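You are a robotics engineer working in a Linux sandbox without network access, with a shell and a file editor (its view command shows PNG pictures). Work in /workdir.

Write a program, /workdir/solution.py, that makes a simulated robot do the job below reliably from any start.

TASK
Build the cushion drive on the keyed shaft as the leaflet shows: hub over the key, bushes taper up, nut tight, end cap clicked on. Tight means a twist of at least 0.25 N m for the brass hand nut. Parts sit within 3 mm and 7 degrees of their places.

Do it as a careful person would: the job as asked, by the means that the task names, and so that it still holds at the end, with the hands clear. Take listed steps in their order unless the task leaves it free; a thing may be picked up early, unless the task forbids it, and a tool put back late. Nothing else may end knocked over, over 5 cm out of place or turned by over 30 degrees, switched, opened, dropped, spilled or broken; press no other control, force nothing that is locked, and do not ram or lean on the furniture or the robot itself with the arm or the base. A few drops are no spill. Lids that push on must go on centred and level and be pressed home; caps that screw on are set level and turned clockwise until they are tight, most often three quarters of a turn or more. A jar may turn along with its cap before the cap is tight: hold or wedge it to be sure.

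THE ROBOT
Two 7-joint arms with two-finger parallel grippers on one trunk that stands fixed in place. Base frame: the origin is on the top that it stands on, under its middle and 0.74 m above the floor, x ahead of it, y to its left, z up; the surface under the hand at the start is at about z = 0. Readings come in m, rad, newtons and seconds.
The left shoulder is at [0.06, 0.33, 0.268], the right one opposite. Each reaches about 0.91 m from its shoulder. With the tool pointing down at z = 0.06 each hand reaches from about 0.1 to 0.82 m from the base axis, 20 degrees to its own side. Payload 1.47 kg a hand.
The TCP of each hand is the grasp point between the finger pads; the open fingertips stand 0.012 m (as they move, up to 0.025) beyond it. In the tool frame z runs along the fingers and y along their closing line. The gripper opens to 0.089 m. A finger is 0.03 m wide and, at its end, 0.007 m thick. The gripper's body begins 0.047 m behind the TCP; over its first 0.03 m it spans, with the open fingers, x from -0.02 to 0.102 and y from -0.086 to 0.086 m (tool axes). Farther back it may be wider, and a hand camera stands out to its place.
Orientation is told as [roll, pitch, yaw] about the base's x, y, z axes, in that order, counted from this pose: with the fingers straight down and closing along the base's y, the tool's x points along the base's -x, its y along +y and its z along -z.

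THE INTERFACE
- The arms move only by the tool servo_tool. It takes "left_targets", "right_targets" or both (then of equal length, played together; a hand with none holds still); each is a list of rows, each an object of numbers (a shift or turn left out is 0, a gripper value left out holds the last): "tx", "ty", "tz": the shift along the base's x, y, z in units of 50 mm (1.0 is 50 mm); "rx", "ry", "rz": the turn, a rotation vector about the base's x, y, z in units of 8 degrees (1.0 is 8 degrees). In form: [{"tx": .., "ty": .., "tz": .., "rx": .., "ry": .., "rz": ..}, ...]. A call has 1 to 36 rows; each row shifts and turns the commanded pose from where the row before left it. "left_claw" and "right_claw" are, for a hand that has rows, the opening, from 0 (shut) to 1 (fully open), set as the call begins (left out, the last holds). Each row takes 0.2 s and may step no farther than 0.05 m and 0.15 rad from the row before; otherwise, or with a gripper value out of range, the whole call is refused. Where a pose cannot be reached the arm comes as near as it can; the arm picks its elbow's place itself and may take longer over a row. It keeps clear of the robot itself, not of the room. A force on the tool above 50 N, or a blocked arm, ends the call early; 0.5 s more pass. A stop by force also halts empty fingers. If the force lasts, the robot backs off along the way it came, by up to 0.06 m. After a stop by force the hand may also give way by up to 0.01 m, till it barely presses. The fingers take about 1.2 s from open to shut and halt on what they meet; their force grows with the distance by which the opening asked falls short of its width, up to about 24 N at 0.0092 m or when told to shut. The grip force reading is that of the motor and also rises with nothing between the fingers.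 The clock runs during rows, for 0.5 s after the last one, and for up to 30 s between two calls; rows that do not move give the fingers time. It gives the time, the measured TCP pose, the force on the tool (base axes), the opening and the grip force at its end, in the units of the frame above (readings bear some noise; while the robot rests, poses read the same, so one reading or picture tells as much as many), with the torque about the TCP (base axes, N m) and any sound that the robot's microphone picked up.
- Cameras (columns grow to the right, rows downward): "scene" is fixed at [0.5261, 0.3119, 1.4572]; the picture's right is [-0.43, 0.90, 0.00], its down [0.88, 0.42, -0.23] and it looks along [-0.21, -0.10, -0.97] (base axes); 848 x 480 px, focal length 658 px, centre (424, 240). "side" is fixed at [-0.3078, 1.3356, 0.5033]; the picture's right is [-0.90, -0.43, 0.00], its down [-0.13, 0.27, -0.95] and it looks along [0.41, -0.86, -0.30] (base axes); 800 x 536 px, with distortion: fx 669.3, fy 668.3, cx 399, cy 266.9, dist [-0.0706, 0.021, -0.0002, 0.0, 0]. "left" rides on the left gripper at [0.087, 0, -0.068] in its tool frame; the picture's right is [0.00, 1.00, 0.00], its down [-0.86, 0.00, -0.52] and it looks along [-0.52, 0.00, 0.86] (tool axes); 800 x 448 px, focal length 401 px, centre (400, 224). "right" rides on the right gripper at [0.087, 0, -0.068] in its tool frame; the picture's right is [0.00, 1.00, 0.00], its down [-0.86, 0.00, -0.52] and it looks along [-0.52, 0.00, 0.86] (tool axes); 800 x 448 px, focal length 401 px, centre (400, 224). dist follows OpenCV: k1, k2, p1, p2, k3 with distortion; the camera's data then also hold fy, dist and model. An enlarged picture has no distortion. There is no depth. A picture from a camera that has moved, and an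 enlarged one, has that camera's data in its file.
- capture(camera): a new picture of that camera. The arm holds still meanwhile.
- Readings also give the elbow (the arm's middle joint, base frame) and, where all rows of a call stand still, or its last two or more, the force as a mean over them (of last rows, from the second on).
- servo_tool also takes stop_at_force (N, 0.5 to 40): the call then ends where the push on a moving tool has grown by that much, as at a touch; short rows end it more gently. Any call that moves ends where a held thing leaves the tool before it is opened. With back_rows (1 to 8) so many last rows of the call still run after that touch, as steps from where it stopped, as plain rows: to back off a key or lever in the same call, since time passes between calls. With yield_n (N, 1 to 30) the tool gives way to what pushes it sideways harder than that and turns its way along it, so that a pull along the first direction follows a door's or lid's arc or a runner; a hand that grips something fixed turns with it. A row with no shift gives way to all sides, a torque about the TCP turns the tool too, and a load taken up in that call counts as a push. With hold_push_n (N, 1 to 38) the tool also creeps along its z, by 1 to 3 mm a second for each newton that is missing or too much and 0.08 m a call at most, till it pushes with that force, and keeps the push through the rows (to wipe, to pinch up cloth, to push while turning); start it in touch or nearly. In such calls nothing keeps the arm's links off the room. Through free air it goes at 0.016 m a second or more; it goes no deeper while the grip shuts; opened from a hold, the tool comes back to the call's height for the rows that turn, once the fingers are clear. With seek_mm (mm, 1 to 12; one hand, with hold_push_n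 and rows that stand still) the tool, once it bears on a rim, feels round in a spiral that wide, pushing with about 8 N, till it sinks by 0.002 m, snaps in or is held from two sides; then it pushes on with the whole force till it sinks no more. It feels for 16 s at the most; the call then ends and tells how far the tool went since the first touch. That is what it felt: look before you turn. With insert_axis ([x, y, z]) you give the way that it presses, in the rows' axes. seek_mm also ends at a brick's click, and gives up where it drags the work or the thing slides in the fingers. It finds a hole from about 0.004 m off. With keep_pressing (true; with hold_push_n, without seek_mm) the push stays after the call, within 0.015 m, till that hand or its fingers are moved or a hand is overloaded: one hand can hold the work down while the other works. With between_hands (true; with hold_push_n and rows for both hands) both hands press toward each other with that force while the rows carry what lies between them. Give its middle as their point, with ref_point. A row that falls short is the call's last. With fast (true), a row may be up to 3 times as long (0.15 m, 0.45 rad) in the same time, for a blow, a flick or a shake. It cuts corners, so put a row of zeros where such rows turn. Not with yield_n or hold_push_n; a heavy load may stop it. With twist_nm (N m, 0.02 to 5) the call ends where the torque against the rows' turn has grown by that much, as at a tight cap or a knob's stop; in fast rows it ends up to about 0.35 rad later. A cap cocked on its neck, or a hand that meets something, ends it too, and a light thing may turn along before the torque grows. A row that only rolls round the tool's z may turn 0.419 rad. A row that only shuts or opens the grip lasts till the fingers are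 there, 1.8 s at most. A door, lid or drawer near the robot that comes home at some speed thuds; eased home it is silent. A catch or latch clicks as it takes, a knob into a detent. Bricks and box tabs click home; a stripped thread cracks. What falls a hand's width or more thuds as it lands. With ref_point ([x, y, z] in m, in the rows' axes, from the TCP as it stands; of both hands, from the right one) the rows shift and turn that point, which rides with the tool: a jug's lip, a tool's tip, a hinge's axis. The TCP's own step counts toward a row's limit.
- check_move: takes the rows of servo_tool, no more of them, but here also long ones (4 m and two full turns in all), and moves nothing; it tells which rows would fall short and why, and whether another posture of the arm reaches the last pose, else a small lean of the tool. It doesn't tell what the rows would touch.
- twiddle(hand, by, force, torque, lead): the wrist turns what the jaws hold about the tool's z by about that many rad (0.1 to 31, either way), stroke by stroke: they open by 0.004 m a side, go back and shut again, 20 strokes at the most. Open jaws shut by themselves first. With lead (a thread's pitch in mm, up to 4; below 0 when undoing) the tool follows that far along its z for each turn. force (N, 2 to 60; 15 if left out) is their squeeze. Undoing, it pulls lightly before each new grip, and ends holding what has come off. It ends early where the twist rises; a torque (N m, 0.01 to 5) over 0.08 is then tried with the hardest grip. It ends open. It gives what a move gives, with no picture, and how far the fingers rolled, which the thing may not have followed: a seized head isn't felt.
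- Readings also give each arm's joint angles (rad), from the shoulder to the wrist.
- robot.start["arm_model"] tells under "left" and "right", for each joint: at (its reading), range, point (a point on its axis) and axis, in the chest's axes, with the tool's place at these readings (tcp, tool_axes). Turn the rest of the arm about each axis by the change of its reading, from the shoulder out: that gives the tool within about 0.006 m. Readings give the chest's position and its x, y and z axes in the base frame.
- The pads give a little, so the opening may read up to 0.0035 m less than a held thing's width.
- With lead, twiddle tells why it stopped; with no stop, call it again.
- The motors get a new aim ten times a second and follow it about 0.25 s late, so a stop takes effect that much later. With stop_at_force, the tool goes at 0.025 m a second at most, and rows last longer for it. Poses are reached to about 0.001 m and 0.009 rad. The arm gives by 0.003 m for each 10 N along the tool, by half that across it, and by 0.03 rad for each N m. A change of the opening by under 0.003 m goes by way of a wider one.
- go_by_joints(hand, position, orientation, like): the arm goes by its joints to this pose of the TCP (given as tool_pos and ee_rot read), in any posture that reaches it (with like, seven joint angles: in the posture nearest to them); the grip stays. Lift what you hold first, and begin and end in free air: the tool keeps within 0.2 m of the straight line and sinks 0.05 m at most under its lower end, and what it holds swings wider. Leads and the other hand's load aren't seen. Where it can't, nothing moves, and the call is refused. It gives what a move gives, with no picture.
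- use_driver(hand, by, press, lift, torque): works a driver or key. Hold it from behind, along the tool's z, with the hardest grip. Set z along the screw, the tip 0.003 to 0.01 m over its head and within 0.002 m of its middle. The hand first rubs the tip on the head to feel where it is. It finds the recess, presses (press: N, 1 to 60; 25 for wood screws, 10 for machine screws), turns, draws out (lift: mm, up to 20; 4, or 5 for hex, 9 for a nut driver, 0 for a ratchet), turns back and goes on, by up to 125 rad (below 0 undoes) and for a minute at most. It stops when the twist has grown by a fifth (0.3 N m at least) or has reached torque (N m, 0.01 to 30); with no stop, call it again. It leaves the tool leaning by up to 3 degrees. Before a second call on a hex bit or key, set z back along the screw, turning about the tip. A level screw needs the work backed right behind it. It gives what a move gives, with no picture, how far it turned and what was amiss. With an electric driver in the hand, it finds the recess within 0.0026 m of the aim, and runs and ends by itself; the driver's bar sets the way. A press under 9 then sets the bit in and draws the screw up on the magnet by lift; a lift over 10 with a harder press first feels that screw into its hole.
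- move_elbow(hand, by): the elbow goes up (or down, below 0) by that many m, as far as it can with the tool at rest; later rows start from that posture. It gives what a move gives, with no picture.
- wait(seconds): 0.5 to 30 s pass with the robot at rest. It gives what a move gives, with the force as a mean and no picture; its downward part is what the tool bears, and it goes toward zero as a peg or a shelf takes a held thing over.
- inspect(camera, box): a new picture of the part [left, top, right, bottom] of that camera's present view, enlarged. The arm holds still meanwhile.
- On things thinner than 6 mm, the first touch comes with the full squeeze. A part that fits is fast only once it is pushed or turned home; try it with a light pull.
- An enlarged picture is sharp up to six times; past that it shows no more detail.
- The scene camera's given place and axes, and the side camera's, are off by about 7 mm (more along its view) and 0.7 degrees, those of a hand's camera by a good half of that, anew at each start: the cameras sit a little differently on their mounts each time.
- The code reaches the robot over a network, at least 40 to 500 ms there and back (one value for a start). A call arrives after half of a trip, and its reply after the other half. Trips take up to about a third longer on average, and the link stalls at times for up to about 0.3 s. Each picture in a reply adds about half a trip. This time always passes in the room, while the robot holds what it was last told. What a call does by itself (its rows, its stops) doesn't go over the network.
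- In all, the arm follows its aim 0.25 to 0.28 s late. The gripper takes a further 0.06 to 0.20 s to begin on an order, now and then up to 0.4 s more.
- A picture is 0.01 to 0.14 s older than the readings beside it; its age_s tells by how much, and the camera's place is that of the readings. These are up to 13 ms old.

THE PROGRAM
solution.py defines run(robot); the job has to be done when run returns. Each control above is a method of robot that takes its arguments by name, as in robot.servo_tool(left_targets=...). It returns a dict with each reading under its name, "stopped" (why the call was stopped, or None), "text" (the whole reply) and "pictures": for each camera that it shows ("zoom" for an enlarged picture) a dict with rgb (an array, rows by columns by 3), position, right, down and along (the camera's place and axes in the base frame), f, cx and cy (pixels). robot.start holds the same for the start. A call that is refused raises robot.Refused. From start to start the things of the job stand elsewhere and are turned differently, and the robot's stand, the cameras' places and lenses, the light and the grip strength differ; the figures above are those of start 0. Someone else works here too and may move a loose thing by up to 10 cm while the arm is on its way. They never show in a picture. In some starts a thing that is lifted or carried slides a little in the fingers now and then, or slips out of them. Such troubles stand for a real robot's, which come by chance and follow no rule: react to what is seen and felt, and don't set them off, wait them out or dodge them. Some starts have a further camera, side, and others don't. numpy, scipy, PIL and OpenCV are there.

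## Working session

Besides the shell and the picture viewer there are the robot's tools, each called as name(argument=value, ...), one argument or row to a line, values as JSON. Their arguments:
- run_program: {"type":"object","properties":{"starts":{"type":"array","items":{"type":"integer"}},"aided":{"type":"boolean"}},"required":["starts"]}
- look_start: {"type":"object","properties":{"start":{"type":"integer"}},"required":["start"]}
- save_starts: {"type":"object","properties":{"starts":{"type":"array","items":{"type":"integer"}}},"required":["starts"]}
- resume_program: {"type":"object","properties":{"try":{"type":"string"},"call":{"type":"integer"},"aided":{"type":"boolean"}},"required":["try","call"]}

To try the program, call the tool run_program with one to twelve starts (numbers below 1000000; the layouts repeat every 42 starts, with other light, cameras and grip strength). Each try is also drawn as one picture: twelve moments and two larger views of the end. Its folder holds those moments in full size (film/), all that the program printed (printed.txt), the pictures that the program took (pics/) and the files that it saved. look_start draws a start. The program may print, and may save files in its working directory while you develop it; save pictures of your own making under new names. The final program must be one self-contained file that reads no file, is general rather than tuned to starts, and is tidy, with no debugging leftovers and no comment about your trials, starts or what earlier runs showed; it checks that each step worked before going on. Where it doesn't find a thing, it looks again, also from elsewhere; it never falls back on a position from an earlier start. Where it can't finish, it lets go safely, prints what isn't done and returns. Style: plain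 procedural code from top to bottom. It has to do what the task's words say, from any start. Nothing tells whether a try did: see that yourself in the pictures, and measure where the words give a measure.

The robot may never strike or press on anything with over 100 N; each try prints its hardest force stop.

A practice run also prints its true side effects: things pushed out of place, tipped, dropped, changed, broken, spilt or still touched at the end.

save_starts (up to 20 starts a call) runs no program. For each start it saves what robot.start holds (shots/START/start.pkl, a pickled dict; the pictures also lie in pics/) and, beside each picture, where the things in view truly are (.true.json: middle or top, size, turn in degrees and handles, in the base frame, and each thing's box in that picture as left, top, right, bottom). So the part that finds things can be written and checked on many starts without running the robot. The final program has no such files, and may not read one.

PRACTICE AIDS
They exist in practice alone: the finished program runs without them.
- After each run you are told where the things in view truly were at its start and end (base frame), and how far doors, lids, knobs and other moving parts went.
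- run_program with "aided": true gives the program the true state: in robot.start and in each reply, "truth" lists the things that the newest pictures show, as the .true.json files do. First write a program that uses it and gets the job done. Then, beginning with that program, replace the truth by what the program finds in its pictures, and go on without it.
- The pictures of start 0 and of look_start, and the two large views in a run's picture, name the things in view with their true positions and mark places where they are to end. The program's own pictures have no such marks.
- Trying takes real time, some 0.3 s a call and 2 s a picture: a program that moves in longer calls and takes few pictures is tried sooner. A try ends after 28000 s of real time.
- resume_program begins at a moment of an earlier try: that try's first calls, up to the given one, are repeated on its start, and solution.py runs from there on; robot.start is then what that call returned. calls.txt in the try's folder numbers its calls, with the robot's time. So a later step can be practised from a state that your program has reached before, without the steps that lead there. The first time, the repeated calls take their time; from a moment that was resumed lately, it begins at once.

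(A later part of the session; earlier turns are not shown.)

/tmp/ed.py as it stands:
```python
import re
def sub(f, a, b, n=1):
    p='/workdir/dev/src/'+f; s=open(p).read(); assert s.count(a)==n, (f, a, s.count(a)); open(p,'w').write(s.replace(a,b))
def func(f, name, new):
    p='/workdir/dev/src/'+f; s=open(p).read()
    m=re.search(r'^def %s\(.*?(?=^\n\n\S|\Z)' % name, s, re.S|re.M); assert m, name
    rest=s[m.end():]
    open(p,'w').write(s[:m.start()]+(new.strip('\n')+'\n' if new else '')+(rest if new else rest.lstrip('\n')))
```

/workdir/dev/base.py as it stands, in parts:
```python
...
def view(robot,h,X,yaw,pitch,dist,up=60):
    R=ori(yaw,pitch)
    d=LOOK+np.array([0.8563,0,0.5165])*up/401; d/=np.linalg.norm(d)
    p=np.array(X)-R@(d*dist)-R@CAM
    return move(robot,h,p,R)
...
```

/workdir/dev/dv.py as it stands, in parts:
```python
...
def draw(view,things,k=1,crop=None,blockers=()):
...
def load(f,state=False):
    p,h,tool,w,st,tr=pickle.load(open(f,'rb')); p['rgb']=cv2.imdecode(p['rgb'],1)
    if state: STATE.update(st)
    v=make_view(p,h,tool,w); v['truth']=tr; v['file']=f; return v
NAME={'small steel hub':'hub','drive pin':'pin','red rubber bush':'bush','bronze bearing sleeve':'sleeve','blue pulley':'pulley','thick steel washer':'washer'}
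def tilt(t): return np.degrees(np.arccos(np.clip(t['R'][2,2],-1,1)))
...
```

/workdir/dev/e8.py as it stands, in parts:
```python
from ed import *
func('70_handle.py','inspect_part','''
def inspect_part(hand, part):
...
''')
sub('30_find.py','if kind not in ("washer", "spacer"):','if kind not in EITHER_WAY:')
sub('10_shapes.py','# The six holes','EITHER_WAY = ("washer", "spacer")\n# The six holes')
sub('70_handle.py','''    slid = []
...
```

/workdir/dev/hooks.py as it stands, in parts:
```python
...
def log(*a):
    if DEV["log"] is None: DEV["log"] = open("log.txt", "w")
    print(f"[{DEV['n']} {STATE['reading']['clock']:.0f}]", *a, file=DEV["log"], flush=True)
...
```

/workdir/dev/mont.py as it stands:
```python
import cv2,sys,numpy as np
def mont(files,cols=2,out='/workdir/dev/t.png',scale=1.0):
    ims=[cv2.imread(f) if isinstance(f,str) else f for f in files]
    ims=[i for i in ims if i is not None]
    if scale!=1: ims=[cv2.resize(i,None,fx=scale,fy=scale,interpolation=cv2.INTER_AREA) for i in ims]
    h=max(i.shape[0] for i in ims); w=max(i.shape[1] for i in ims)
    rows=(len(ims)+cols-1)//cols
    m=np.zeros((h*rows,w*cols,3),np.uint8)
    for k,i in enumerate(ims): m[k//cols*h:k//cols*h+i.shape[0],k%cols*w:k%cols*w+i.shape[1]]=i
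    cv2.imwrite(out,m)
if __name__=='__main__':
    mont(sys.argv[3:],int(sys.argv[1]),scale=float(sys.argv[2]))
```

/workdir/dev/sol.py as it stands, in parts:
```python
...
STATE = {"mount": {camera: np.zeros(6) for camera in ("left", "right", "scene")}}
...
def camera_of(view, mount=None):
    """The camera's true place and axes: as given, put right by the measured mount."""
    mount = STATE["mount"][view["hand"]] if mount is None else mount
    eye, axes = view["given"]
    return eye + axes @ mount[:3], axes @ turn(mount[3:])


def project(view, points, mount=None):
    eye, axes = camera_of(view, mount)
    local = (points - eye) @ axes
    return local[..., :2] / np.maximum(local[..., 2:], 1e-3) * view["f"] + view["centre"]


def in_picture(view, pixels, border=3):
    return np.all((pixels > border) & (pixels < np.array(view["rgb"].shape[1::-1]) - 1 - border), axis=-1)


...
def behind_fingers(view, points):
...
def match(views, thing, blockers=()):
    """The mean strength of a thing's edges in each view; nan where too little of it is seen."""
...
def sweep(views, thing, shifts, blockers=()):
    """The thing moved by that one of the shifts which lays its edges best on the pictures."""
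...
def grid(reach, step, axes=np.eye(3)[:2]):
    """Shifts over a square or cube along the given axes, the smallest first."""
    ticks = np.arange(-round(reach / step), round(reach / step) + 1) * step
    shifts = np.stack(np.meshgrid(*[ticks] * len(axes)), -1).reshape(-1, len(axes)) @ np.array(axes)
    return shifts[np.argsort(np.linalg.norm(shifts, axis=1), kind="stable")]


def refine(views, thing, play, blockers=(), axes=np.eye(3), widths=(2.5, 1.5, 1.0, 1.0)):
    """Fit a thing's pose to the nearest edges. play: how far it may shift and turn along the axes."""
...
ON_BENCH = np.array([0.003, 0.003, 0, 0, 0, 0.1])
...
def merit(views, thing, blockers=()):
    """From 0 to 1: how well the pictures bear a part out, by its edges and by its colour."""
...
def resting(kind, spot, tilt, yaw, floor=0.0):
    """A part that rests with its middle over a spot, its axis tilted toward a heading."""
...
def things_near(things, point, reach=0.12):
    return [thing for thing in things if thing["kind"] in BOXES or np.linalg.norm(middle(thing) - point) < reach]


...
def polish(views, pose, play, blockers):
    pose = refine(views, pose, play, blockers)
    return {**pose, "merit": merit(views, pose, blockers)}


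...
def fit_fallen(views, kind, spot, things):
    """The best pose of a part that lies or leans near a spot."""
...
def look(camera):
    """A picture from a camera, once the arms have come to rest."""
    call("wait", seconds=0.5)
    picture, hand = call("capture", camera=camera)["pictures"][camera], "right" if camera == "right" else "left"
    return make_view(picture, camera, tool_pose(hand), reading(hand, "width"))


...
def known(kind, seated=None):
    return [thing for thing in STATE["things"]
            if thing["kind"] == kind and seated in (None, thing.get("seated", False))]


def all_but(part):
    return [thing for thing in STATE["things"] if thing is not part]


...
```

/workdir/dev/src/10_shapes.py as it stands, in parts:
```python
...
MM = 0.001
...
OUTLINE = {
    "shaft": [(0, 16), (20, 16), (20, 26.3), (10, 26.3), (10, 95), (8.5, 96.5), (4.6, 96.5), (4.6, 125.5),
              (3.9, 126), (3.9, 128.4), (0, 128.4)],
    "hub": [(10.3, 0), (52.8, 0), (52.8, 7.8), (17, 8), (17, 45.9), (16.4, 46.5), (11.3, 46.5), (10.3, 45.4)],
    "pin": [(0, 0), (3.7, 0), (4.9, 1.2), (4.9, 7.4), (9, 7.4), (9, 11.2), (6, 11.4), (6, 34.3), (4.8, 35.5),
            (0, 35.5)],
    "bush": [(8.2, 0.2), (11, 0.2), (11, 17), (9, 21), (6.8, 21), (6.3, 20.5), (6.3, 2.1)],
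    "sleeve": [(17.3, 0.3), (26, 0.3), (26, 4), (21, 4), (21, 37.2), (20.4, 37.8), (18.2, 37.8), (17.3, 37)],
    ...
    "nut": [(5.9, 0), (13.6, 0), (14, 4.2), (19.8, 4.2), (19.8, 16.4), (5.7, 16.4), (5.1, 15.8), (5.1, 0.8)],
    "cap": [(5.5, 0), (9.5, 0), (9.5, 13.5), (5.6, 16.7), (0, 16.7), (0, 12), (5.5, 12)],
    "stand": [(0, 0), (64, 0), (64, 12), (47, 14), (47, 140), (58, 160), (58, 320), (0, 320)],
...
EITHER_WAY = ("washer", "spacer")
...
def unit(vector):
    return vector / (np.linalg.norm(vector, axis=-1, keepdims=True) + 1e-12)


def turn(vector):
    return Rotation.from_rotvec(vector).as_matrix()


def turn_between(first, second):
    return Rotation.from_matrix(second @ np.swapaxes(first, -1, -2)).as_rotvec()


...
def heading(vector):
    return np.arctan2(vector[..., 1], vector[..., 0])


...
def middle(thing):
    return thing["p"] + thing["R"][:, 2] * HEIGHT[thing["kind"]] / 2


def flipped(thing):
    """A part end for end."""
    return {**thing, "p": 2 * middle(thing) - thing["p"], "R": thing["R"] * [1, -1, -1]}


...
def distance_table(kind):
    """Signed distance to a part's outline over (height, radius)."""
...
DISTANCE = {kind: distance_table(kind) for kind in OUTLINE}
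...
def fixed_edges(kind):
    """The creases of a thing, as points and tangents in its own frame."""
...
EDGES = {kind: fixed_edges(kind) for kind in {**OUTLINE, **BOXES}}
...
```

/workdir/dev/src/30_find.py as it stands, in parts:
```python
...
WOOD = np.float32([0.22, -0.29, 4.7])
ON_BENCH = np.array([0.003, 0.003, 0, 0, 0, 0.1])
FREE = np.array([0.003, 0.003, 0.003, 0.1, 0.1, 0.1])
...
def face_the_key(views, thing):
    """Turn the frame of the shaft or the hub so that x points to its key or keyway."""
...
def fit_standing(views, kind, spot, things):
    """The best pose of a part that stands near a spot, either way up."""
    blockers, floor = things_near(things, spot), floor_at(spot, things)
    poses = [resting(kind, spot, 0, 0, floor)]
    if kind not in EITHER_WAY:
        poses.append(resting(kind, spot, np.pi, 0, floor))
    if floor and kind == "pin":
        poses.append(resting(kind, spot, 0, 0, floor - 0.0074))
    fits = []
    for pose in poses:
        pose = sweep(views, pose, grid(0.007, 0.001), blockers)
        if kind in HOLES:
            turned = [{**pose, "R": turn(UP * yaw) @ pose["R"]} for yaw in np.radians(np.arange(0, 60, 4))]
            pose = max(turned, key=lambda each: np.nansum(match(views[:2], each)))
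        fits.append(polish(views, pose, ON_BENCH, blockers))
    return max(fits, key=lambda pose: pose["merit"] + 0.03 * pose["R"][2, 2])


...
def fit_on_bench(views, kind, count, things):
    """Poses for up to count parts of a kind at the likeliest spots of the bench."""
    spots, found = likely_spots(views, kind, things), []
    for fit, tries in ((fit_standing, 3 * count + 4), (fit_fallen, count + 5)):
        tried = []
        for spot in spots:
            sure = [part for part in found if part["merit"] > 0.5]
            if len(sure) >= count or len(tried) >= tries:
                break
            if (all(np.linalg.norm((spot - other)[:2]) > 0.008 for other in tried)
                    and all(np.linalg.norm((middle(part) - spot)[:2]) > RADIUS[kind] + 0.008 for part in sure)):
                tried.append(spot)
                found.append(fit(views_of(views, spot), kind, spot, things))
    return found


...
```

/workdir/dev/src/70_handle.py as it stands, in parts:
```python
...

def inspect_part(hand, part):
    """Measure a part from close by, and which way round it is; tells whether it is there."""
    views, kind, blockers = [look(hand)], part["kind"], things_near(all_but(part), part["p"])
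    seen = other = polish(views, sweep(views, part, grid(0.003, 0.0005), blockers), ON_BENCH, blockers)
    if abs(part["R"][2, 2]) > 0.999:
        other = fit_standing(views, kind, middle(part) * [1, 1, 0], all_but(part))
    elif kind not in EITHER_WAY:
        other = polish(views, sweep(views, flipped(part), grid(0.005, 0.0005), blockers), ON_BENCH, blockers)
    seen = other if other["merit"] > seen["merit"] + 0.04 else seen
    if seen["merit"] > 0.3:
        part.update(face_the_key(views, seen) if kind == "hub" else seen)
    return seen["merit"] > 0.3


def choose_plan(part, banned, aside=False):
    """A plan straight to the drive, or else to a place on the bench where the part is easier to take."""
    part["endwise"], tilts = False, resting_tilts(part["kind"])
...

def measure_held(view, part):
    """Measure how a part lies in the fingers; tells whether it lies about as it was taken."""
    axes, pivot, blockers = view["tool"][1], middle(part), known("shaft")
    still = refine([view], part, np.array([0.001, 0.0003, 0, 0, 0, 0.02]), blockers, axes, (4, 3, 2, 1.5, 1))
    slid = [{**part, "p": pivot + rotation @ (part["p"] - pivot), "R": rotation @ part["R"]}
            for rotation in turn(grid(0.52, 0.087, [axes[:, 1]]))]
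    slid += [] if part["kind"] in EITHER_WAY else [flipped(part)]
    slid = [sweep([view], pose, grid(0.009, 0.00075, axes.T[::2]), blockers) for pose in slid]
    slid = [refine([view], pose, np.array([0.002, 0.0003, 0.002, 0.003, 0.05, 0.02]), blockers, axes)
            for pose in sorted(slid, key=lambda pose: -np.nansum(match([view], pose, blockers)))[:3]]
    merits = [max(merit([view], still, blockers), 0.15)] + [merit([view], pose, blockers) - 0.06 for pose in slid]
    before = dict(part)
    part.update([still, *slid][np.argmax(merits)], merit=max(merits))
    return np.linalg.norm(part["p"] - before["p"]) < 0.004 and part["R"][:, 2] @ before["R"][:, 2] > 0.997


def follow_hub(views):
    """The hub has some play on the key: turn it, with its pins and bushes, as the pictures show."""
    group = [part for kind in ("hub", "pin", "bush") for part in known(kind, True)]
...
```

View /workdir/dev/t.png

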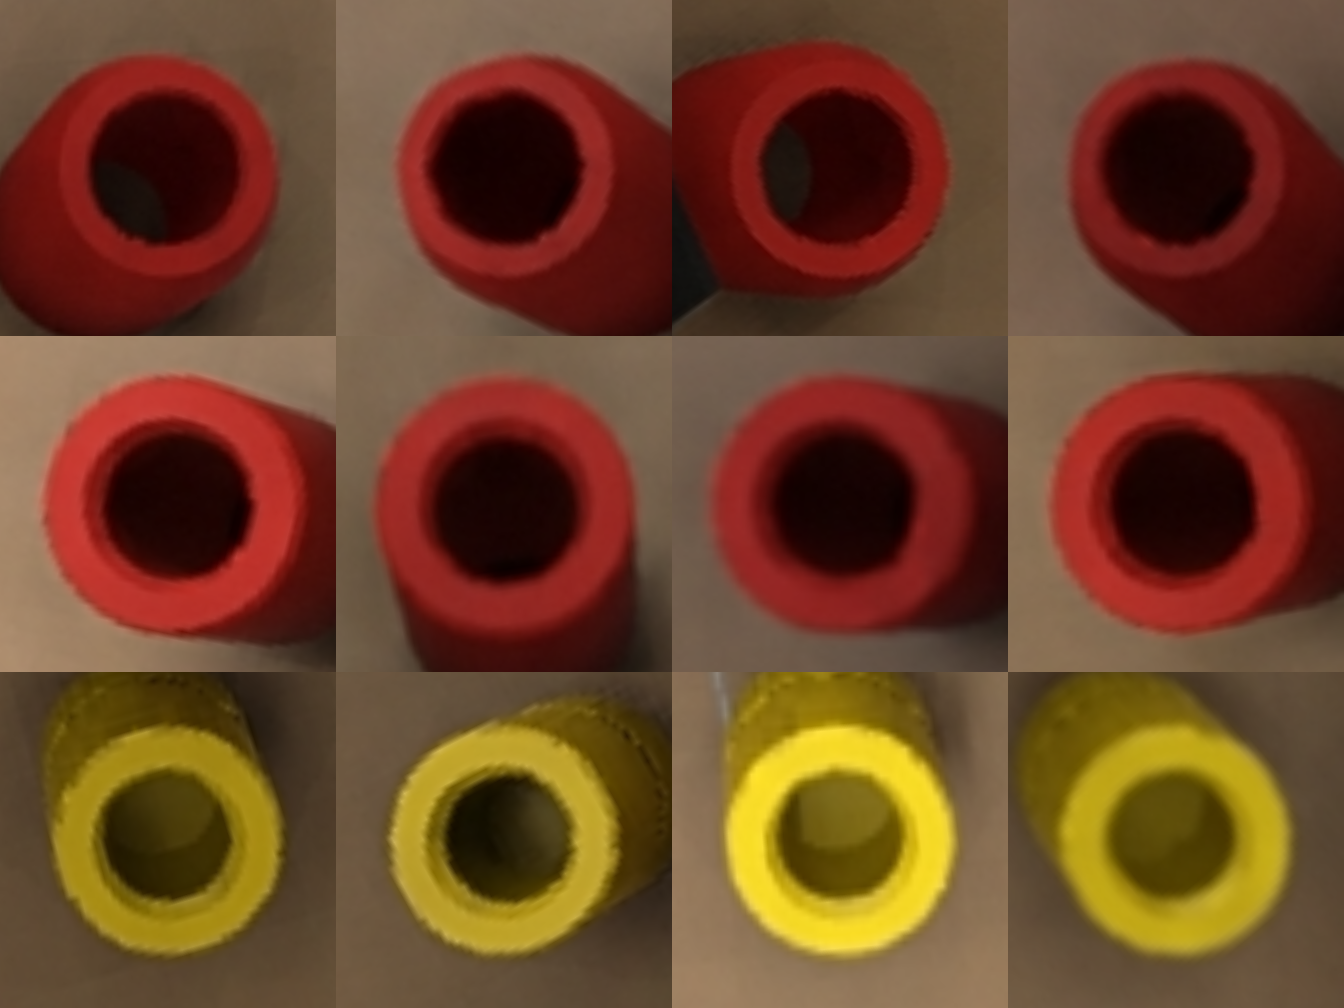

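```bash
cd /workdir/dev; cp -r src src_028; cat > tends4.py <<'E'
from dv import *
def setline(kind,line):
    OUTLINE[kind]=line; EDGES[kind]=fixed_edges(kind); DISTANCE[kind]=distance_table(kind)
items=pickle.load(open('bushes.pkl','rb')); rng=np.random.default_rng(0); S=[]
for want in (0,180):
  for near in (1,0):
    c=[i for i in items if abs(i[2]-want)<5 and (i[3]<.22)==near and i[3]<.36]; k=0
    for j in rng.permutation(len(c)):
        f,cen,t,d=c[j]; v=load(f,True); px=project(v,cen)
        if not in_picture(v,px,50) or behind_fingers(v,cen): continue
        v['mount']=dict(STATE['mount']); S.append((v,cen,want,near)); k+=1
        if k==14: break
def test(line):
    setline('bush',line); out={}
    for v,cen,want,near in S:
        STATE['mount']=v['mount']
        m=[polish([v],sweep([v],resting('bush',cen,t,0),grid(.003,.0005)),ON_BENCH,[])['merit'] for t in np.radians([want,180-want])]
        out.setdefault((want,near),[]).append((m[0],m[0]-m[1]))
    print(line)
    print('   ',*[f"{k}: m {np.mean(a,0)[0]:.2f} d {np.mean(a,0)[1]:.3f} min {np.sort(np.array(a)[:,1])[:2].round(2)} |" for k,a in out.items()],flush=True)
if __name__=='__main__':
  test(OUTLINE['bush'])
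  test([(7.2,0.1),(11,0.1),(11,17),(9,21),(6.8,21),(6.3,20.5),(6.3,1.1)])
  test([(7.0,0),(10.9,0),(10.9,17),(9,21),(6.6,21),(6.3,20.7),(6.3,.8)])
  test([(7.0,0),(10.9,0),(10.9,17),(9,21),(6.4,21),(6.3,.8)])
  test([(6.6,0),(10.9,0),(10.9,17),(9,21),(6.6,21),(6.3,20.7),(6.3,.4)])
E
python3 tends4.py
```

```text
[(8.2, 0.2), (11, 0.2), (11, 17), (9, 21), (6.8, 21), (6.3, 20.5), (6.3, 2.1)]
    (0, 1): m 0.67 d 0.138 min [0.1  0.11] | (0, 0): m 0.67 d 0.099 min [0.02 0.05] | (180, 1): m 0.61 d 0.015 min [-0.04 -0.03] | (180, 0): m 0.69 d -0.006 min [-0.03 -0.02] |
[(7.2, 0.1), (11, 0.1), (11, 17), (9, 21), (6.8, 21), (6.3, 20.5), (6.3, 1.1)]
    (0, 1): m 0.67 d 0.106 min [0.08 0.08] | (0, 0): m 0.67 d 0.068 min [0.01 0.01] | (180, 1): m 0.69 d 0.098 min [0.03 0.06] | (180, 0): m 0.74 d 0.039 min [0.02 0.02] |
[(7.0, 0), (10.9, 0), (10.9, 17), (9, 21), (6.6, 21), (6.3, 20.7), (6.3, 0.8)]
    (0, 1): m 0.67 d 0.088 min [0.05 0.06] | (0, 0): m 0.67 d 0.066 min [0.01 0.02] | (180, 1): m 0.70 d 0.126 min [0.07 0.09] | (180, 0): m 0.74 d 0.041 min [0.02 0.02] |
[(7.0, 0), (10.9, 0), (10.9, 17), (9, 21), (6.4, 21), (6.3, 0.8)]
    (0, 1): m 0.66 d 0.064 min [0.03 0.03] | (0, 0): m 0.66 d 0.055 min [0. 0.] | (180, 1): m 0.72 d 0.116 min [0.08 0.1 ] | (180, 0): m 0.74 d 0.047 min [0.03 0.03] |
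[(6.6, 0), (10.9, 0), (10.9, 17), (9, 21), (6.6, 21), (6.3, 20.7), (6.3, 0.4)]
    (0, 1): m 0.67 d 0.056 min [0.01 0.02] | (0, 0): m 0.67 d 0.047 min [-0.  0.] | (180, 1): m 0.72 d 0.139 min [0.09 0.11] | (180, 0): m 0.75 d 0.053 min [0.03 0.04] |
```

```bash
cd /workdir/dev; python3 - <<'E'
from ed import *
sub('10_shapes.py','"bush": [(8.2, 0.2), (11, 0.2), (11, 17), (9, 21), (6.8, 21), (6.3, 20.5), (6.3, 2.1)]','"bush": [(7, 0.1), (11, 0.1), (11, 17), (9, 21), (6.8, 21), (6.3, 20.5), (6.3, 0.9)]')
E
./build.sh; cat > tends5.py <<'E'
from dv import *
def setline(kind,line):
    OUTLINE[kind]=line; EDGES[kind]=fixed_edges(kind); DISTANCE[kind]=distance_table(kind)
# (start, views, label)
LAB=[('100',[1023],180),('100',[1047],180),('102',[848],180),('102',[907],180),('102',[874],180),('100',[1012,1015,1018],180),('102',[837,840,843],180),
     ('108',[1347],90),('108',[1368],90),('101',[887],90),('101',[953],90),('100',[987],90),('102',[815],90),('108',[1358,1361,1364],90),('108',[1337,1340,1343],90),('101',[877,880,883],90),('102',[972],90),('102',[962],90),
     ('100',[963],0),('102',[794],0),('108',[1306],0),('101',[856],0)]
SPOT={('100',1012):(.1776,.1165),('102',837):(.1594,.1193),('108',1358):(.2392,.0979),('108',1337):(.2401,.0995),('101',877):(.2228,-.0041),('102',874):(.1632,.0116),('102',962):(.3546+-.006,.4651+.006)}
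S=[]
for s,ns,lab in LAB:
    vs=[load(f'/workdir/runs/028_start{s}/v{n:04d}.pkl',True) for n in ns]
    spot=np.r_[SPOT[s,ns[0]],0] if (s,ns[0]) in SPOT else middle(known('cap')[0])*[1,1,0]
    S.append((s,ns,lab,vs,spot,dict(STATE['mount']),[t for t in STATE['things'] if t['kind']!='cap']))
def test(line,verbose=True):
    setline('cap',line); print(line); D=[]
    for s,ns,lab,vs,spot,mount,things in S:
        STATE['mount']=mount; bl=things_near(things,spot)
        m={t:polish(vs,sweep(vs,resting('cap',spot,np.radians(t),0),grid(.009,.001),bl),ON_BENCH,bl) for t in (0,180)}
        m[90]=fit_fallen(vs,'cap',spot,things)
        d=m[lab]['merit']-max(m[t]['merit'] for t in m if t!=lab); D.append(d)
        if verbose: print('  ',s,ns,lab,*[f"{t}:{m[t]['merit']:.2f}" for t in (0,90,180)],f'd {d:.2f} tilt {tilt(m[90]):.0f} hd',round(np.degrees(heading(m[90]['R'][:,2]))))
    print('   ',np.round(D,2),np.mean(D).round(3),flush=True)
if __name__=='__main__':
    test(OUTLINE['cap'],False)
    test([(6.1,0),(9.5,0),(9.5,8.4),(9.5,13.5),(5.6,16.7),(0,16.7),(0,9),(5.1,9),(5.1,1)])
E
python3 tends5.py
```

```text
[(5.5, 0), (9.5, 0), (9.5, 13.5), (5.6, 16.7), (0, 16.7), (0, 12), (5.5, 12)]
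    [ 0.2   0.2   0.2   0.18 -0.03  0.24  0.23  0.29  0.26  0.16  0.08  0.14  0.14  0.03  0.04  0.06 -0.18 -0.18  0.18  0.25  0.17  0.19] 0.13
[(6.1, 0), (9.5, 0), (9.5, 8.4), (9.5, 13.5), (5.6, 16.7), (0, 16.7), (0, 9), (5.1, 9), (5.1, 1)]
   100 [1023] 180 0:0.39 90:0.47 180:0.68 d 0.21 tilt 90 hd -106
   100 [1047] 180 0:0.39 90:0.49 180:0.70 d 0.21 tilt 90 hd -29
   102 [848] 180 0:0.41 90:0.51 180:0.71 d 0.20 tilt 90 hd -93
   102 [907] 180 0:0.39 90:0.50 180:0.68 d 0.18 tilt 90 hd -133
   102 [874] 180 0:0.35 90:0.51 180:0.57 d 0.06 tilt 90 hd -62
   100 [1012, 1015, 1018] 180 0:0.47 90:0.49 180:0.79 d 0.30 tilt 90 hd -178
   102 [837, 840, 843] 180 0:0.47 90:0.47 180:0.78 d 0.31 tilt 90 hd -163
   108 [1347] 90 0:0.34 90:0.53 180:0.18 d 0.19 tilt 90 hd -45
   108 [1368] 90 0:0.37 90:0.55 180:0.20 d 0.19 tilt 90 hd -45
   101 [887] 90 0:0.53 90:0.62 180:0.28 d 0.09 tilt 90 hd 161
   101 [953] 90 0:0.55 90:0.59 180:0.28 d 0.04 tilt 90 hd 150
   100 [987] 90 0:0.49 90:0.61 180:0.26 d 0.13 tilt 90 hd -1
   102 [815] 90 0:0.46 90:0.63 180:0.26 d 0.17 tilt 90 hd -91
   108 [1358, 1361, 1364] 90 0:0.62 90:0.56 180:0.32 d -0.06 tilt 90 hd -42
   108 [1337, 1340, 1343] 90 0:0.62 90:0.57 180:0.32 d -0.05 tilt 90 hd -44
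   101 [877, 880, 883] 90 0:0.60 90:0.65 180:0.32 d 0.05 tilt 40 hd 172
   102 [972] 90 0:0.40 90:0.51 180:0.70 d -0.19 tilt 90 hd 135
   102 [962] 90 0:0.40 90:0.48 180:0.69 d -0.20 tilt 90 hd 136
   100 [963] 0 0:0.65 90:0.46 180:0.31 d 0.18 tilt 90 hd -151
   102 [794] 0 0:0.61 90:0.42 180:0.27 d 0.19 tilt 90 hd 164
   108 [1306] 0 0:0.61 90:0.39 180:0.29 d 0.22 tilt 90 hd 88
   101 [856] 0 0:0.66 90:0.47 180:0.32 d 0.20 tilt 90 hd 169
    [ 0.21  0.21  0.2   0.18  0.06  0.3   0.31  0.19  0.19  0.09  0.04  0.13  0.17 -0.06 -0.05  0.05 -0.19 -0.2   0.18  0.19  0.22  0.2 ] 0.119
```

```bash
cd /workdir/dev; sed -i "s/('102',\[972\],90),('102',\[962\],90)/('102',[972],180),('102',[962],180)/" tends5.py; cat > t.py <<'E'
from tends5 import *
test([(5.8,0),(9.5,0),(9.5,13.5),(5.6,16.7),(0,16.7),(0,12),(5.1,12),(5.1,.8)],False)
test([(5.3,0),(9.5,0),(9.5,13.5),(5.6,16.7),(0,16.7),(0,12),(5.3,12)],False)
test([(5.3,0),(9.5,0),(9.5,14),(6,16.7),(0,16.7),(0,12),(5.3,12)],False)
ims=[]
for s,ns,lab,vs,spot,mount,things in S:
    if lab==90:
        STATE['mount']=mount; p=fit_fallen(vs,'cap',spot,things); v=vs[-1]
        r=int(.018*v['f']/np.linalg.norm(camera_of(v)[0]-spot)); ims.append(cv2.resize(draw(v,[p],5,r),(330,330)))
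mont(ims[:8],4,scale=1)
E
python3 t.py
```

```text
[(5.8, 0), (9.5, 0), (9.5, 13.5), (5.6, 16.7), (0, 16.7), (0, 12), (5.1, 12), (5.1, 0.8)]
    [0.21 0.22 0.21 0.19 0.01 0.23 0.23 0.26 0.22 0.16 0.08 0.14 0.12 0.04 0.05 0.06 0.2  0.2  0.18 0.25 0.18 0.19] 0.164
[(5.3, 0), (9.5, 0), (9.5, 13.5), (5.6, 16.7), (0, 16.7), (0, 12), (5.3, 12)]
    [ 0.2   0.2   0.2   0.19 -0.04  0.24  0.24  0.29  0.27  0.16  0.08  0.14  0.15  0.03  0.04  0.06  0.18  0.19  0.18  0.25  0.17  0.19] 0.164
[(5.3, 0), (9.5, 0), (9.5, 14), (6, 16.7), (0, 16.7), (0, 12), (5.3, 12)]
    [ 0.2   0.22  0.2   0.19 -0.03  0.24  0.24  0.26  0.27  0.15  0.07  0.14  0.15  0.04  0.06  0.05  0.18  0.21  0.2   0.12  0.17  0.21] 0.161
```

View /workdir/dev/t.png

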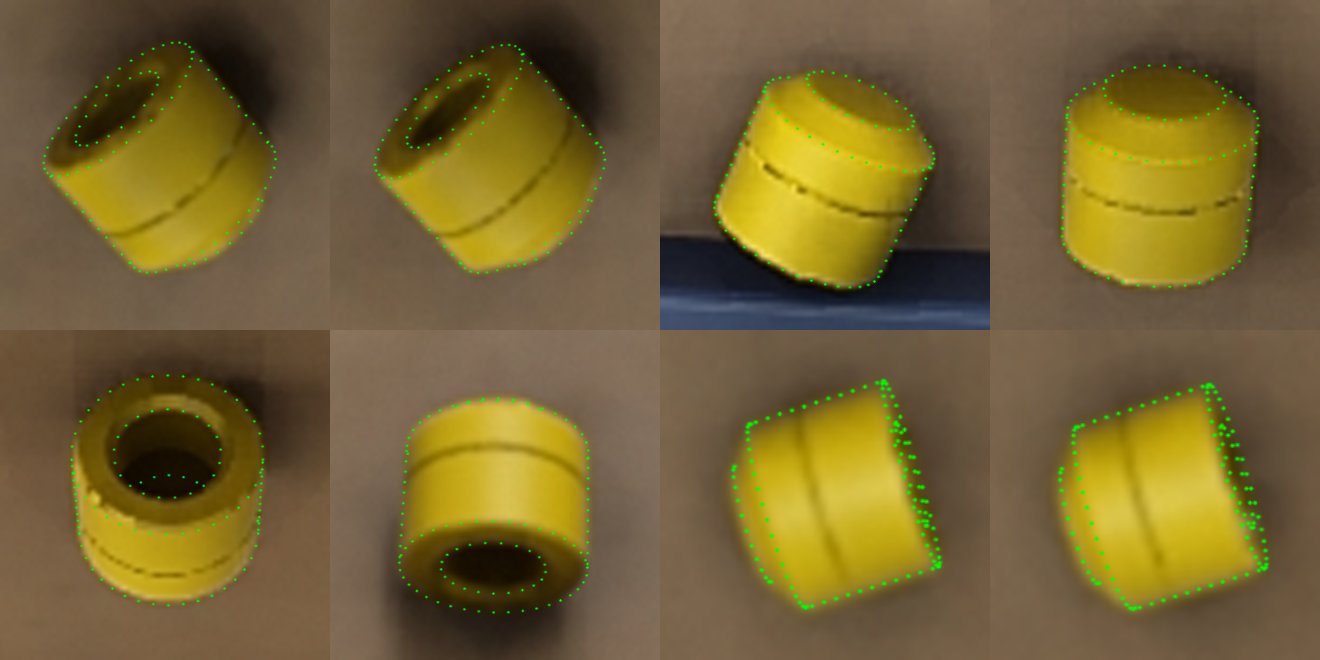

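```bash
cd /workdir/dev; python3 - <<'E'
from ed import *
sub('10_shapes.py','"cap": [(5.5, 0), (9.5, 0), (9.5, 13.5), (5.6, 16.7), (0, 16.7), (0, 12), (5.5, 12)]','"cap": [(5.8, 0), (9.5, 0), (9.5, 13.5), (5.6, 16.7), (0, 16.7), (0, 12), (5.1, 12), (5.1, 0.8)]')
E
./build.sh; cat > theld5.py <<'E'
from dv import *
rows=pickle.load(open('grips.pkl','rb'))
def merits(view,part):
    axes, pivot, blockers = view["tool"][1], middle(part), known("shaft")
    still = refine([view], part, np.array([0.001, 0.0003, 0, 0, 0, 0.02]), blockers, axes, (4, 3, 2, 1.5, 1))
    slid = [{**part, "p": pivot + rotation @ (part["p"] - pivot), "R": rotation @ part["R"]} for rotation in turn(grid(0.52, 0.087, [axes[:, 1]]))]
    slid += [flipped(part)]
    slid = [sweep([view], pose, grid(0.009, 0.00075, axes.T[::2]), blockers) for pose in slid]
    slid = [refine([view], pose, np.array([0.002, 0.0003, 0.002, 0.003, 0.05, 0.02]), blockers, axes)
            for pose in sorted(slid, key=lambda pose: -np.nansum(match([view], pose, blockers)))[:3]]
    b=max(slid,key=lambda p:merit([view],p,blockers))
    return merit([view],still,blockers),merit([view],b,blockers),np.degrees(turn_between(part['R'],b['R'])@axes)[1],abs(unit(camera_of(view)[0]-pivot)@part['R'][:,2])
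for r in sorted(rows,key=lambda r:r[:2]):
    if r[0] in('bush','cap','nut') and r[5]!=999 and (abs(r[5])>2 or r[1] in(-120,60)):
        v=load(glob.glob('/workdir/runs/*'+r[7].strip('/'))[0]+f'/v{r[8]:04d}.pkl',True); part=STATE['held'][v['hand']]
        t=[x for x in v['truth'] or [] if NAME.get(x['name'])==r[0]]; t=min(t,key=lambda x:np.linalg.norm(x['centre']-middle(part)),default=None)
        a=merits(v,part)
        print(r[0],r[1],r[7][-3:],r[8],'was',r[5],'| still %.2f slid %.2f turn %.0f cos %.2f'%a,'| true',t and round(t['tilt']-tilt(part)),'<<<' if a[1]-.06>a[0] else '')
E
python3 theld5.py
```

```text
bush -120 100 382 was 24 | still 0.47 slid 0.60 turn 24 cos 0.97 | true 0 <<<
bush -120 100 582 was 0 | still 0.48 slid 0.48 turn 0 cos 0.98 | true 0 
bush -120 101 309 was 23 | still 0.62 slid 0.68 turn 11 cos 0.96 | true -1 
bush -120 101 471 was 10 | still 0.41 slid 0.48 turn 22 cos 0.96 | true 0 <<<
bush -120 101 566 was 0 | still 0.41 slid 0.45 turn 23 cos 0.96 | true 0 
bush -120 108 329 was 10 | still 0.57 slid 0.65 turn 0 cos 0.95 | true 0 <<<
bush -120 108 434 was 23 | still 0.39 slid 0.47 turn 22 cos 0.97 | true 0 <<<
bush -120 108 644 was 23 | still 0.36 slid 0.43 turn 22 cos 0.97 | true 0 <<<
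bush -120 108 703 was 23 | still 0.40 slid 0.47 turn 23 cos 0.97 | true 0 <<<
bush -120 108 753 was 22 | still 0.36 slid 0.44 turn 22 cos 0.97 | true 0 <<<
bush -120 108 807 was 23 | still 0.38 slid 0.47 turn 23 cos 0.97 | true 0 <<<
bush -120 108 930 was 22 | still 0.37 slid 0.43 turn 22 cos 0.97 | true 0 <<<
bush -120 109 526 was 23 | still 0.36 slid 0.43 turn 22 cos 0.97 | true 0 <<<
bush -120 136 386 was 12 | still 0.57 slid 0.66 turn 12 cos 0.96 | true 0 <<<
bush -120 136 720 was 0 | still 0.40 slid 0.44 turn 22 cos 0.97 | true 0 
bush -30 109 429 was 12 | still 0.30 slid 0.50 turn 12 cos 0.26 | true 90 <<<
bush -10 t90 408 was -5 | still 0.24 slid 0.42 turn -5 cos 0.55 | true 6 <<<
bush -10 t90 436 was -6 | still 0.29 slid 0.53 turn -5 cos 0.56 | true 6 <<<
bush -10 t94 451 was -4 | still 0.27 slid 0.53 turn -4 cos 0.50 | true 5 <<<
bush -10 t94 480 was -10 | still 0.30 slid 0.51 turn -10 cos 0.50 | true 10 <<<
bush 60 100 361 was 0 | still 0.46 slid 0.45 turn -0 cos 0.98 | true 0 
bush 60 100 674 was 0 | still 0.60 slid 0.62 turn 1 cos 0.96 | true 0 
bush 60 101 345 was 0 | still 0.45 slid 0.46 turn 0 cos 0.97 | true None 
bush 60 101 382 was 0 | still 0.54 slid 0.55 turn 0 cos 0.96 | true None 
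bush 60 102 319 was 0 | still 0.44 slid 0.48 turn 1 cos 0.97 | true 0 
bush 60 102 357 was 0 | still 0.58 slid 0.60 turn 1 cos 0.97 | true 0 
bush 60 108 363 was 22 | still 0.22 slid 0.42 turn 145 cos 0.97 | true 1 <<<
bush 60 108 959 was 0 | still 0.57 slid 0.59 turn 1 cos 0.96 | true 0 
bush 60 109 289 was 0 | still 0.45 slid 0.47 turn -0 cos 0.97 | true 0 
bush 60 109 339 was 0 | still 0.20 slid 0.46 turn 0 cos 0.97 | true 0 <<<
bush 60 109 744 was 0 | still 0.56 slid 0.59 turn 1 cos 0.96 | true 0 
bush 60 109 780 was 0 | still 0.57 slid 0.58 turn 1 cos 0.96 | true 0 
bush 60 136 362 was 0 | still 0.39 slid 0.41 turn 1 cos 0.97 | true 0 
bush 60 136 422 was 0 | still 0.41 slid 0.41 turn 0 cos 0.97 | true 0 
bush 60 136 456 was 0 | still 0.58 slid 0.60 turn 1 cos 0.96 | true 0 
bush 90 109 406 was -30 | still 0.20 slid 0.48 turn -30 cos 0.62 | true 0 <<<
bush 150 109 677 was 14 | still 0.40 slid 0.51 turn 14 cos 0.31 | true 0 <<<
cap -120 100 997 was 24 | still 0.53 slid 0.65 turn 23 cos 0.95 | true None <<<
cap -120 100 1032 was 7 | still 0.36 slid 0.49 turn 8 cos 0.97 | true None <<<
cap -120 100 1055 was 7 | still 0.38 slid 0.51 turn 8 cos 0.98 | true None <<<
cap -120 100 1085 was 7 | still 0.33 slid 0.45 turn 8 cos 0.98 | true None <<<
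cap -120 100 1114 was 7 | still 0.36 slid 0.48 turn 8 cos 0.98 | true None <<<
cap -120 100 1142 was 7 | still 0.36 slid 0.49 turn 8 cos 0.98 | true None <<<
cap -120 100 1170 was 7 | still 0.34 slid 0.49 turn 8 cos 0.98 | true None <<<
cap -120 100 1198 was 6 | still 0.35 slid 0.45 turn 18 cos 0.98 | true None <<<
cap -120 100 1221 was 8 | still 0.37 slid 0.51 turn 8 cos 0.98 | true None <<<
cap -120 100 1251 was 18 | still 0.35 slid 0.48 turn 8 cos 0.98 | true None <<<
cap -120 100 1280 was 7 | still 0.32 slid 0.47 turn 8 cos 0.98 | true None <<<
cap -120 102 859 was 10 | still 0.41 slid 0.45 turn 11 cos 0.97 | true None 
cap -120 102 916 was 22 | still 0.36 slid 0.48 turn 22 cos 0.97 | true None <<<
cap -120 102 947 was 9 | still 0.34 slid 0.45 turn 22 cos 0.98 | true None <<<
cap -120 102 1069 was 11 | still 0.42 slid 0.54 turn 11 cos 0.97 | true None <<<
cap -120 102 1096 was 10 | still 0.40 slid 0.52 turn 10 cos 0.97 | true None <<<
cap -120 102 1125 was 11 | still 0.43 slid 0.56 turn 11 cos 0.97 | true None <<<
cap -120 109 1034 was 22 | still 0.37 slid 0.48 turn 11 cos 0.97 | true None <<<
cap -120 109 1061 was 23 | still 0.37 slid 0.49 turn 12 cos 0.96 | true None <<<
cap -30 102 984 was -6 | still 0.19 slid 0.29 turn -6 cos 0.22 | true None <<<
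cap 0 t90 714 was 3 | still 0.19 slid 0.46 turn 131 cos 0.69 | true None <<<
cap 0 t90 859 was 3 | still 0.19 slid 0.46 turn 19 cos 0.69 | true None <<<
cap 0 t90 931 was 3 | still 0.21 slid 0.47 turn 130 cos 0.69 | true None <<<
cap 0 t90 1015 was 3 | still 0.21 slid 0.46 turn 130 cos 0.69 | true None <<<
cap 0 102 889 was 28 | still 0.28 slid 0.35 turn 28 cos 0.73 | true None <<<
cap 0 136 1004 was -4 | still 0.24 slid 0.35 turn -4 cos 0.71 | true None <<<
cap 10 101 895 was 10 | still 0.19 slid 0.38 turn 10 cos 0.80 | true None <<<
cap 60 100 972 was 10 | still 0.39 slid 0.48 turn 10 cos 0.97 | true None <<<
cap 60 101 865 was 19 | still 0.34 slid 0.49 turn 19 cos 0.97 | true None <<<
cap 60 108 1316 was 10 | still 0.38 slid 0.50 turn 10 cos 0.97 | true None <<<
cap 60 136 971 was 18 | still 0.22 slid 0.44 turn 19 cos 0.97 | true None <<<
nut -120 108 1164 was 0 | still 0.60 slid 0.66 turn 1 cos 0.98 | true None 
nut -120 108 1203 was 0 | still 0.23 slid 0.24 turn 3 cos 0.98 | true None 
nut 60 100 799 was 0 | still 0.11 slid 0.12 turn 0 cos 0.98 | true None 
nut 60 101 717 was 0 | still 0.43 slid 0.44 turn 0 cos 0.97 | true None 
nut 60 101 769 was 4 | still 0.60 slid 0.67 turn 3 cos 0.97 | true None <<<
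nut 60 102 616 was 0 | still 0.34 slid 0.34 turn 9 cos 0.97 | true None 
nut 60 102 717 was 0 | still 0.65 slid 0.66 turn 1 cos 0.97 | true None 
nut 60 108 1138 was 9 | still 0.36 slid 0.43 turn 9 cos 0.98 | true None <<<
nut 60 136 877 was 0 | still 0.48 slid 0.52 turn 2 cos 0.97 | true None 
nut 60 136 905 was 0 | still 0.61 slid 0.63 turn 8 cos 0.96 | true None 
```

```bash
cd /workdir/dev; python3 - <<'E'
from ed import *
func('70_handle.py','measure_held','''def measure_held(view, part):
    """Measure how a part lies in the fingers; tells whether it lies about as it was taken."""
    axes, pivot, blockers = view["tool"][1], middle(part), known("shaft")
    still = refine([view], part, np.array([0.001, 0.0003, 0, 0, 0, 0.02]), blockers, axes, (4, 3, 2, 1.5, 1))
    # Seen end-on, a part shows neither its tilt nor its depth in the fingers.
    sideways = abs(unit(camera_of(view)[0] - pivot) @ part["R"][:, 2]) < 0.92
    slid = [{**part, "p": pivot + rotation @ (part["p"] - pivot), "R": rotation @ part["R"]}
            for rotation in turn(grid(0.52 * sideways, 0.087, [axes[:, 1]]))]
    slid += [] if part["kind"] in EITHER_WAY else [flipped(part)]
    slid = [sweep([view], pose, grid(0.009, 0.00075, axes.T[::2][:1 + sideways]), blockers) for pose in slid]
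    play = np.array([0.002, 0.0003, 0.002 * sideways, 0.003, 0.05 * sideways, 0.02])
    slid = [refine([view], pose, play, blockers, axes)
            for pose in sorted(slid, key=lambda pose: -np.nansum(match([view], pose, blockers)))[:3]]
    merits = [max(merit([view], still, blockers), 0.15)] + [merit([view], pose, blockers) - 0.06 for pose in slid]
    before = dict(part)
    part.update([still, *slid][np.argmax(merits)], merit=max(merits))
    return np.linalg.norm(part["p"] - before["p"]) < 0.004 and part["R"][:, 2] @ before["R"][:, 2] > 0.997
''')
func('70_handle.py','inspect_part','''def inspect_part(hand, part):
    """Measure a part from close by, and which way round it is; tells whether it is there."""
    views, kind, blockers = [look(hand)], part["kind"], things_near(all_but(part), part["p"])
    seen = polish(views, sweep(views, part, grid(0.003, 0.0005), blockers), ON_BENCH, blockers)
    standing, spot, others = abs(part["R"][2, 2]) > 0.999, middle(part) * [1, 1, 0], []
    if standing or kind in SQUAT:
        others.append(fit_standing(views, kind, spot, all_but(part)))
    if kind in SQUAT and seen["merit"] < SQUAT_SURE:
        others.append(fit_fallen(views, kind, spot, all_but(part)))
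    if not standing and kind not in EITHER_WAY:
        others.append(polish(views, sweep(views, flipped(part), grid(0.005, 0.0005), blockers), ON_BENCH, blockers))
    seen = max([seen, *others], key=lambda pose: pose["merit"] + 0.04 * (pose is seen))
    if seen["merit"] > 0.3:
        part.update(face_the_key(views, seen) if kind == "hub" else seen)
    return seen["merit"] > 0.3
''')
sub('30_find.py','''ON_BENCH = np.array''','''# Parts about as high as wide look much alike standing and lying; a fit has to be this good to rule out the other.
SQUAT, SQUAT_SURE = ("bush", "spacer", "cap"), 0.66
ON_BENCH = np.array''')
sub('30_find.py','''            sure = [part for part in found if part["merit"] > 0.5]
''','''            sure = [part for part in found if part["merit"] > (SQUAT_SURE if kind in SQUAT else 0.5)]
''')
sub('30_find.py','''pose["merit"] + 0.03 * pose["R"][2, 2])''','''pose["merit"] + 0.02 * pose["R"][2, 2])''')
E
./build.sh; cat > tinsp.py <<'E'
from tstate import *
import re,collections,sol
R=collections.defaultdict(list)
for d in sorted(glob.glob('/workdir/runs/'+sys.argv[1]+'_start*')):
    try: L=open(d+'/log.txt').read()
    except: continue
    for m in re.finditer(r'\[(\d+) \d+\] <inspect_part[^>]*> (True|False) (\w+) \[([^\]]*)\] tilt (\S+) hd (\S+) yaw (\S+) m (\S+)(.*)',L):
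        n,ok,kind,p,t,hd,yaw,mm,rest=m.groups()
        if kind not in sys.argv[2].split(','): continue
        try: v=load(f'{d}/v{int(n):04d}.pkl',True)
        except FileNotFoundError: continue
        part=min(known(kind,False),key=lambda q:np.linalg.norm((middle(q)[:2]-np.array(p.split(),float)[:2]*MM)))
        t0=tilt(part); sol.look=lambda h:v; r=inspect_part(v['hand'],part); tt=re.findall(r'true off.*tilt (\d+)',rest)
        R[kind].append(part['merit'])
        if abs(tilt(part)-float(t))>10 or (tt and abs(float(tt[0])-tilt(part))>10) or not r: print(kind,d[-12:],n,f'before {t0:.0f} logged {t} m {mm} now {tilt(part):.0f} m {part["merit"]:.2f}',r,'true',tt,flush=True)
for k in R: print(k,len(R[k]),np.percentile(R[k],[0,10,50,90]).round(2))
E
time python3 tinsp.py '02[5-8]' bush,spacer,cap,nut,sleeve
```

```text
bush /025_start70 453 before 90 logged 90.0 m 0.63 now 90 m 0.63 False true ['90']
cap /027_start90 617 before 0 logged 0.0 m 0.72 now 180 m 0.77 True true []
cap /027_start90 706 before 0 logged 0.0 m 0.71 now 180 m 0.77 True true []
cap /027_start90 778 before 0 logged 0.0 m 0.71 now 180 m 0.77 True true []
cap /027_start90 851 before 0 logged 0.0 m 0.75 now 180 m 0.78 True true []
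cap /027_start90 922 before 0 logged 0.0 m 0.72 now 180 m 0.77 True true []
cap /027_start90 1007 before 0 logged 0.0 m 0.68 now 180 m 0.74 True true []
cap /027_start90 1080 before 0 logged 0.0 m 0.73 now 180 m 0.78 True true []
cap /027_start90 1151 before 0 logged 0.0 m 0.71 now 180 m 0.77 True true []
cap /027_start90 1225 before 0 logged 0.0 m 0.71 now 180 m 0.75 True true []
nut /027_start92 559 before 0 logged 0.0 m 0.40 now 180 m 0.54 True true []
bush /027_start94 471 before 10 logged 10.3 m 0.66 now 10 m 0.66 True true ['0']
bush 028_start100 545 before 0 logged 0.0 m 0.61 now 180 m 0.72 True true ['180']
nut 028_start100 873 before 90 logged 90.0 m 0.52 now 90 m 0.52 False true []
nut 028_start100 890 before 90 logged 90.0 m 0.52 now 90 m 0.52 False true []
bush 028_start101 374 before 90 logged 90.0 m 0.63 now 90 m 0.63 True true ['0']
bush 028_start101 437 before 0 logged 0.0 m 0.58 now 180 m 0.68 True true ['157']
bush 028_start101 529 before 180 logged 0.0 m 0.59 now 180 m 0.70 True true ['180']
bush 028_start101 534 before 0 logged 0.0 m 0.58 now 180 m 0.62 True true ['180']
cap 028_start101 887 before 0 logged 0.0 m 0.52 now 90 m 0.68 True true []
cap 028_start101 953 before 0 logged 0.0 m 0.56 now 90 m 0.64 True true []
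cap 028_start101 1104 before 90 logged 90.0 m 0.23 now 90 m 0.23 False true []
cap 028_start101 1232 before 90 logged 90.0 m 0.22 now 90 m 0.22 False true []
cap 028_start101 1318 before 87 logged 86.8 m 0.32 now 87 m 0.32 False true []
cap 028_start101 1386 before 90 logged 90.0 m 0.23 now 90 m 0.23 False true []
cap 028_start102 879 before 0 logged 0.0 m 0.35 now 90 m 0.56 True true []
cap 028_start102 967 before 90 logged 90.0 m 0.40 now 180 m 0.73 True true []
cap 028_start102 972 before 90 logged 90.0 m 0.55 now 180 m 0.75 True true []
cap 028_start102 999 before 90 logged 90.0 m 0.48 now 180 m 0.73 True true []
cap 028_start102 1004 before 90 logged 90.0 m 0.55 now 180 m 0.73 True true []
cap 028_start102 1026 before 90 logged 90.0 m 0.46 now 180 m 0.74 True true []
cap 028_start102 1033 before 90 logged 90.0 m 0.43 now 180 m 0.71 True true []
cap 028_start102 1040 before 90 logged 90.0 m 0.46 now 180 m 0.75 True true []
bush 028_start108 355 before 0 logged 0.0 m 0.58 now 180 m 0.72 True true ['180']
bush 028_start108 400 before 0 logged 0.0 m 0.57 now 180 m 0.67 True true ['159']
bush 028_start108 405 before 0 logged 0.0 m 0.54 now 180 m 0.64 True true ['159']
bush 028_start108 542 before 180 logged 0.0 m 0.64 now 180 m 0.74 True true ['180']
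bush 028_start108 547 before 0 logged 0.0 m 0.59 now 180 m 0.69 True true ['180']
bush 028_start108 609 before 0 logged 0.0 m 0.58 now 180 m 0.66 True true ['180']
bush 028_start108 660 before 180 logged 0.0 m 0.62 now 180 m 0.73 True true ['180']
bush 028_start108 665 before 0 logged 0.0 m 0.59 now 180 m 0.71 True true ['180']
bush 028_start108 717 before 180 logged 0.0 m 0.58 now 180 m 0.68 True true ['180']
bush 028_start108 722 before 0 logged 0.0 m 0.58 now 180 m 0.66 True true ['180']
bush 028_start108 768 before 180 logged 0.0 m 0.57 now 180 m 0.67 True true ['158']
bush 028_start108 773 before 0 logged 0.0 m 0.57 now 180 m 0.66 True true ['158']
bush 028_start108 821 before 180 logged 0.0 m 0.61 now 180 m 0.74 True true ['180']
bush 028_start108 826 before 0 logged 0.0 m 0.60 now 180 m 0.70 True true ['180']
bush 028_start108 896 before 0 logged 0.0 m 0.59 now 180 m 0.66 True true ['180']
cap 028_start108 1347 before 0 logged 0.0 m 0.34 now 90 m 0.57 True true []
cap 028_start108 1368 before 0 logged 0.0 m 0.37 now 90 m 0.59 True true []
cap 028_start108 1398 before 0 logged 0.0 m 0.36 now 90 m 0.58 True true []
cap 028_start108 1472 before 0 logged 0.0 m 0.31 now 90 m 0.59 True true []
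cap 028_start108 1546 before 0 logged 0.0 m 0.32 now 90 m 0.56 True true []
cap 028_start108 1621 before 0 logged 0.0 m 0.35 now 90 m 0.56 True true []
cap 028_start108 1695 before 0 logged 0.0 m 0.33 now 90 m 0.58 True true []
cap 028_start108 1769 before 0 logged 0.0 m 0.36 now 90 m 0.56 True true []
cap 028_start108 1844 before 0 logged 0.0 m 0.34 now 90 m 0.56 True true []
cap 028_start108 1918 before 0 logged 0.0 m 0.36 now 90 m 0.56 True true []
bush 028_start109 491 before 0 logged 0.0 m 0.58 now 180 m 0.66 True true ['180']
bush 028_start109 630 before 180 logged 0.0 m 0.62 now 180 m 0.69 True true ['180']
bush 028_start109 635 before 0 logged 0.0 m 0.59 now 180 m 0.70 True true ['180']
bush 028_start109 640 before 0 logged 0.0 m 0.59 now 180 m 0.68 True true ['180']
bush 028_start136 489 before 0 logged 0.0 m 0.58 now 180 m 0.70 True true ['180']
bush 028_start136 559 before 0 logged 0.0 m 0.59 now 180 m 0.72 True true ['180']
bush 028_start136 689 before 0 logged 0.0 m 0.59 now 180 m 0.68 True true ['180']
bush 146 [0.38 0.6  0.68 0.72]
spacer 14 [0.43 0.44 0.49 0.54]
sleeve 14 [0.48 0.55 0.68 0.73]
nut 52 [0.36 0.38 0.49 0.64]
cap 81 [0.22 0.56 0.73 0.77]
real	1m24.599s
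user	1m24.955s
sys	0m0.288s
```

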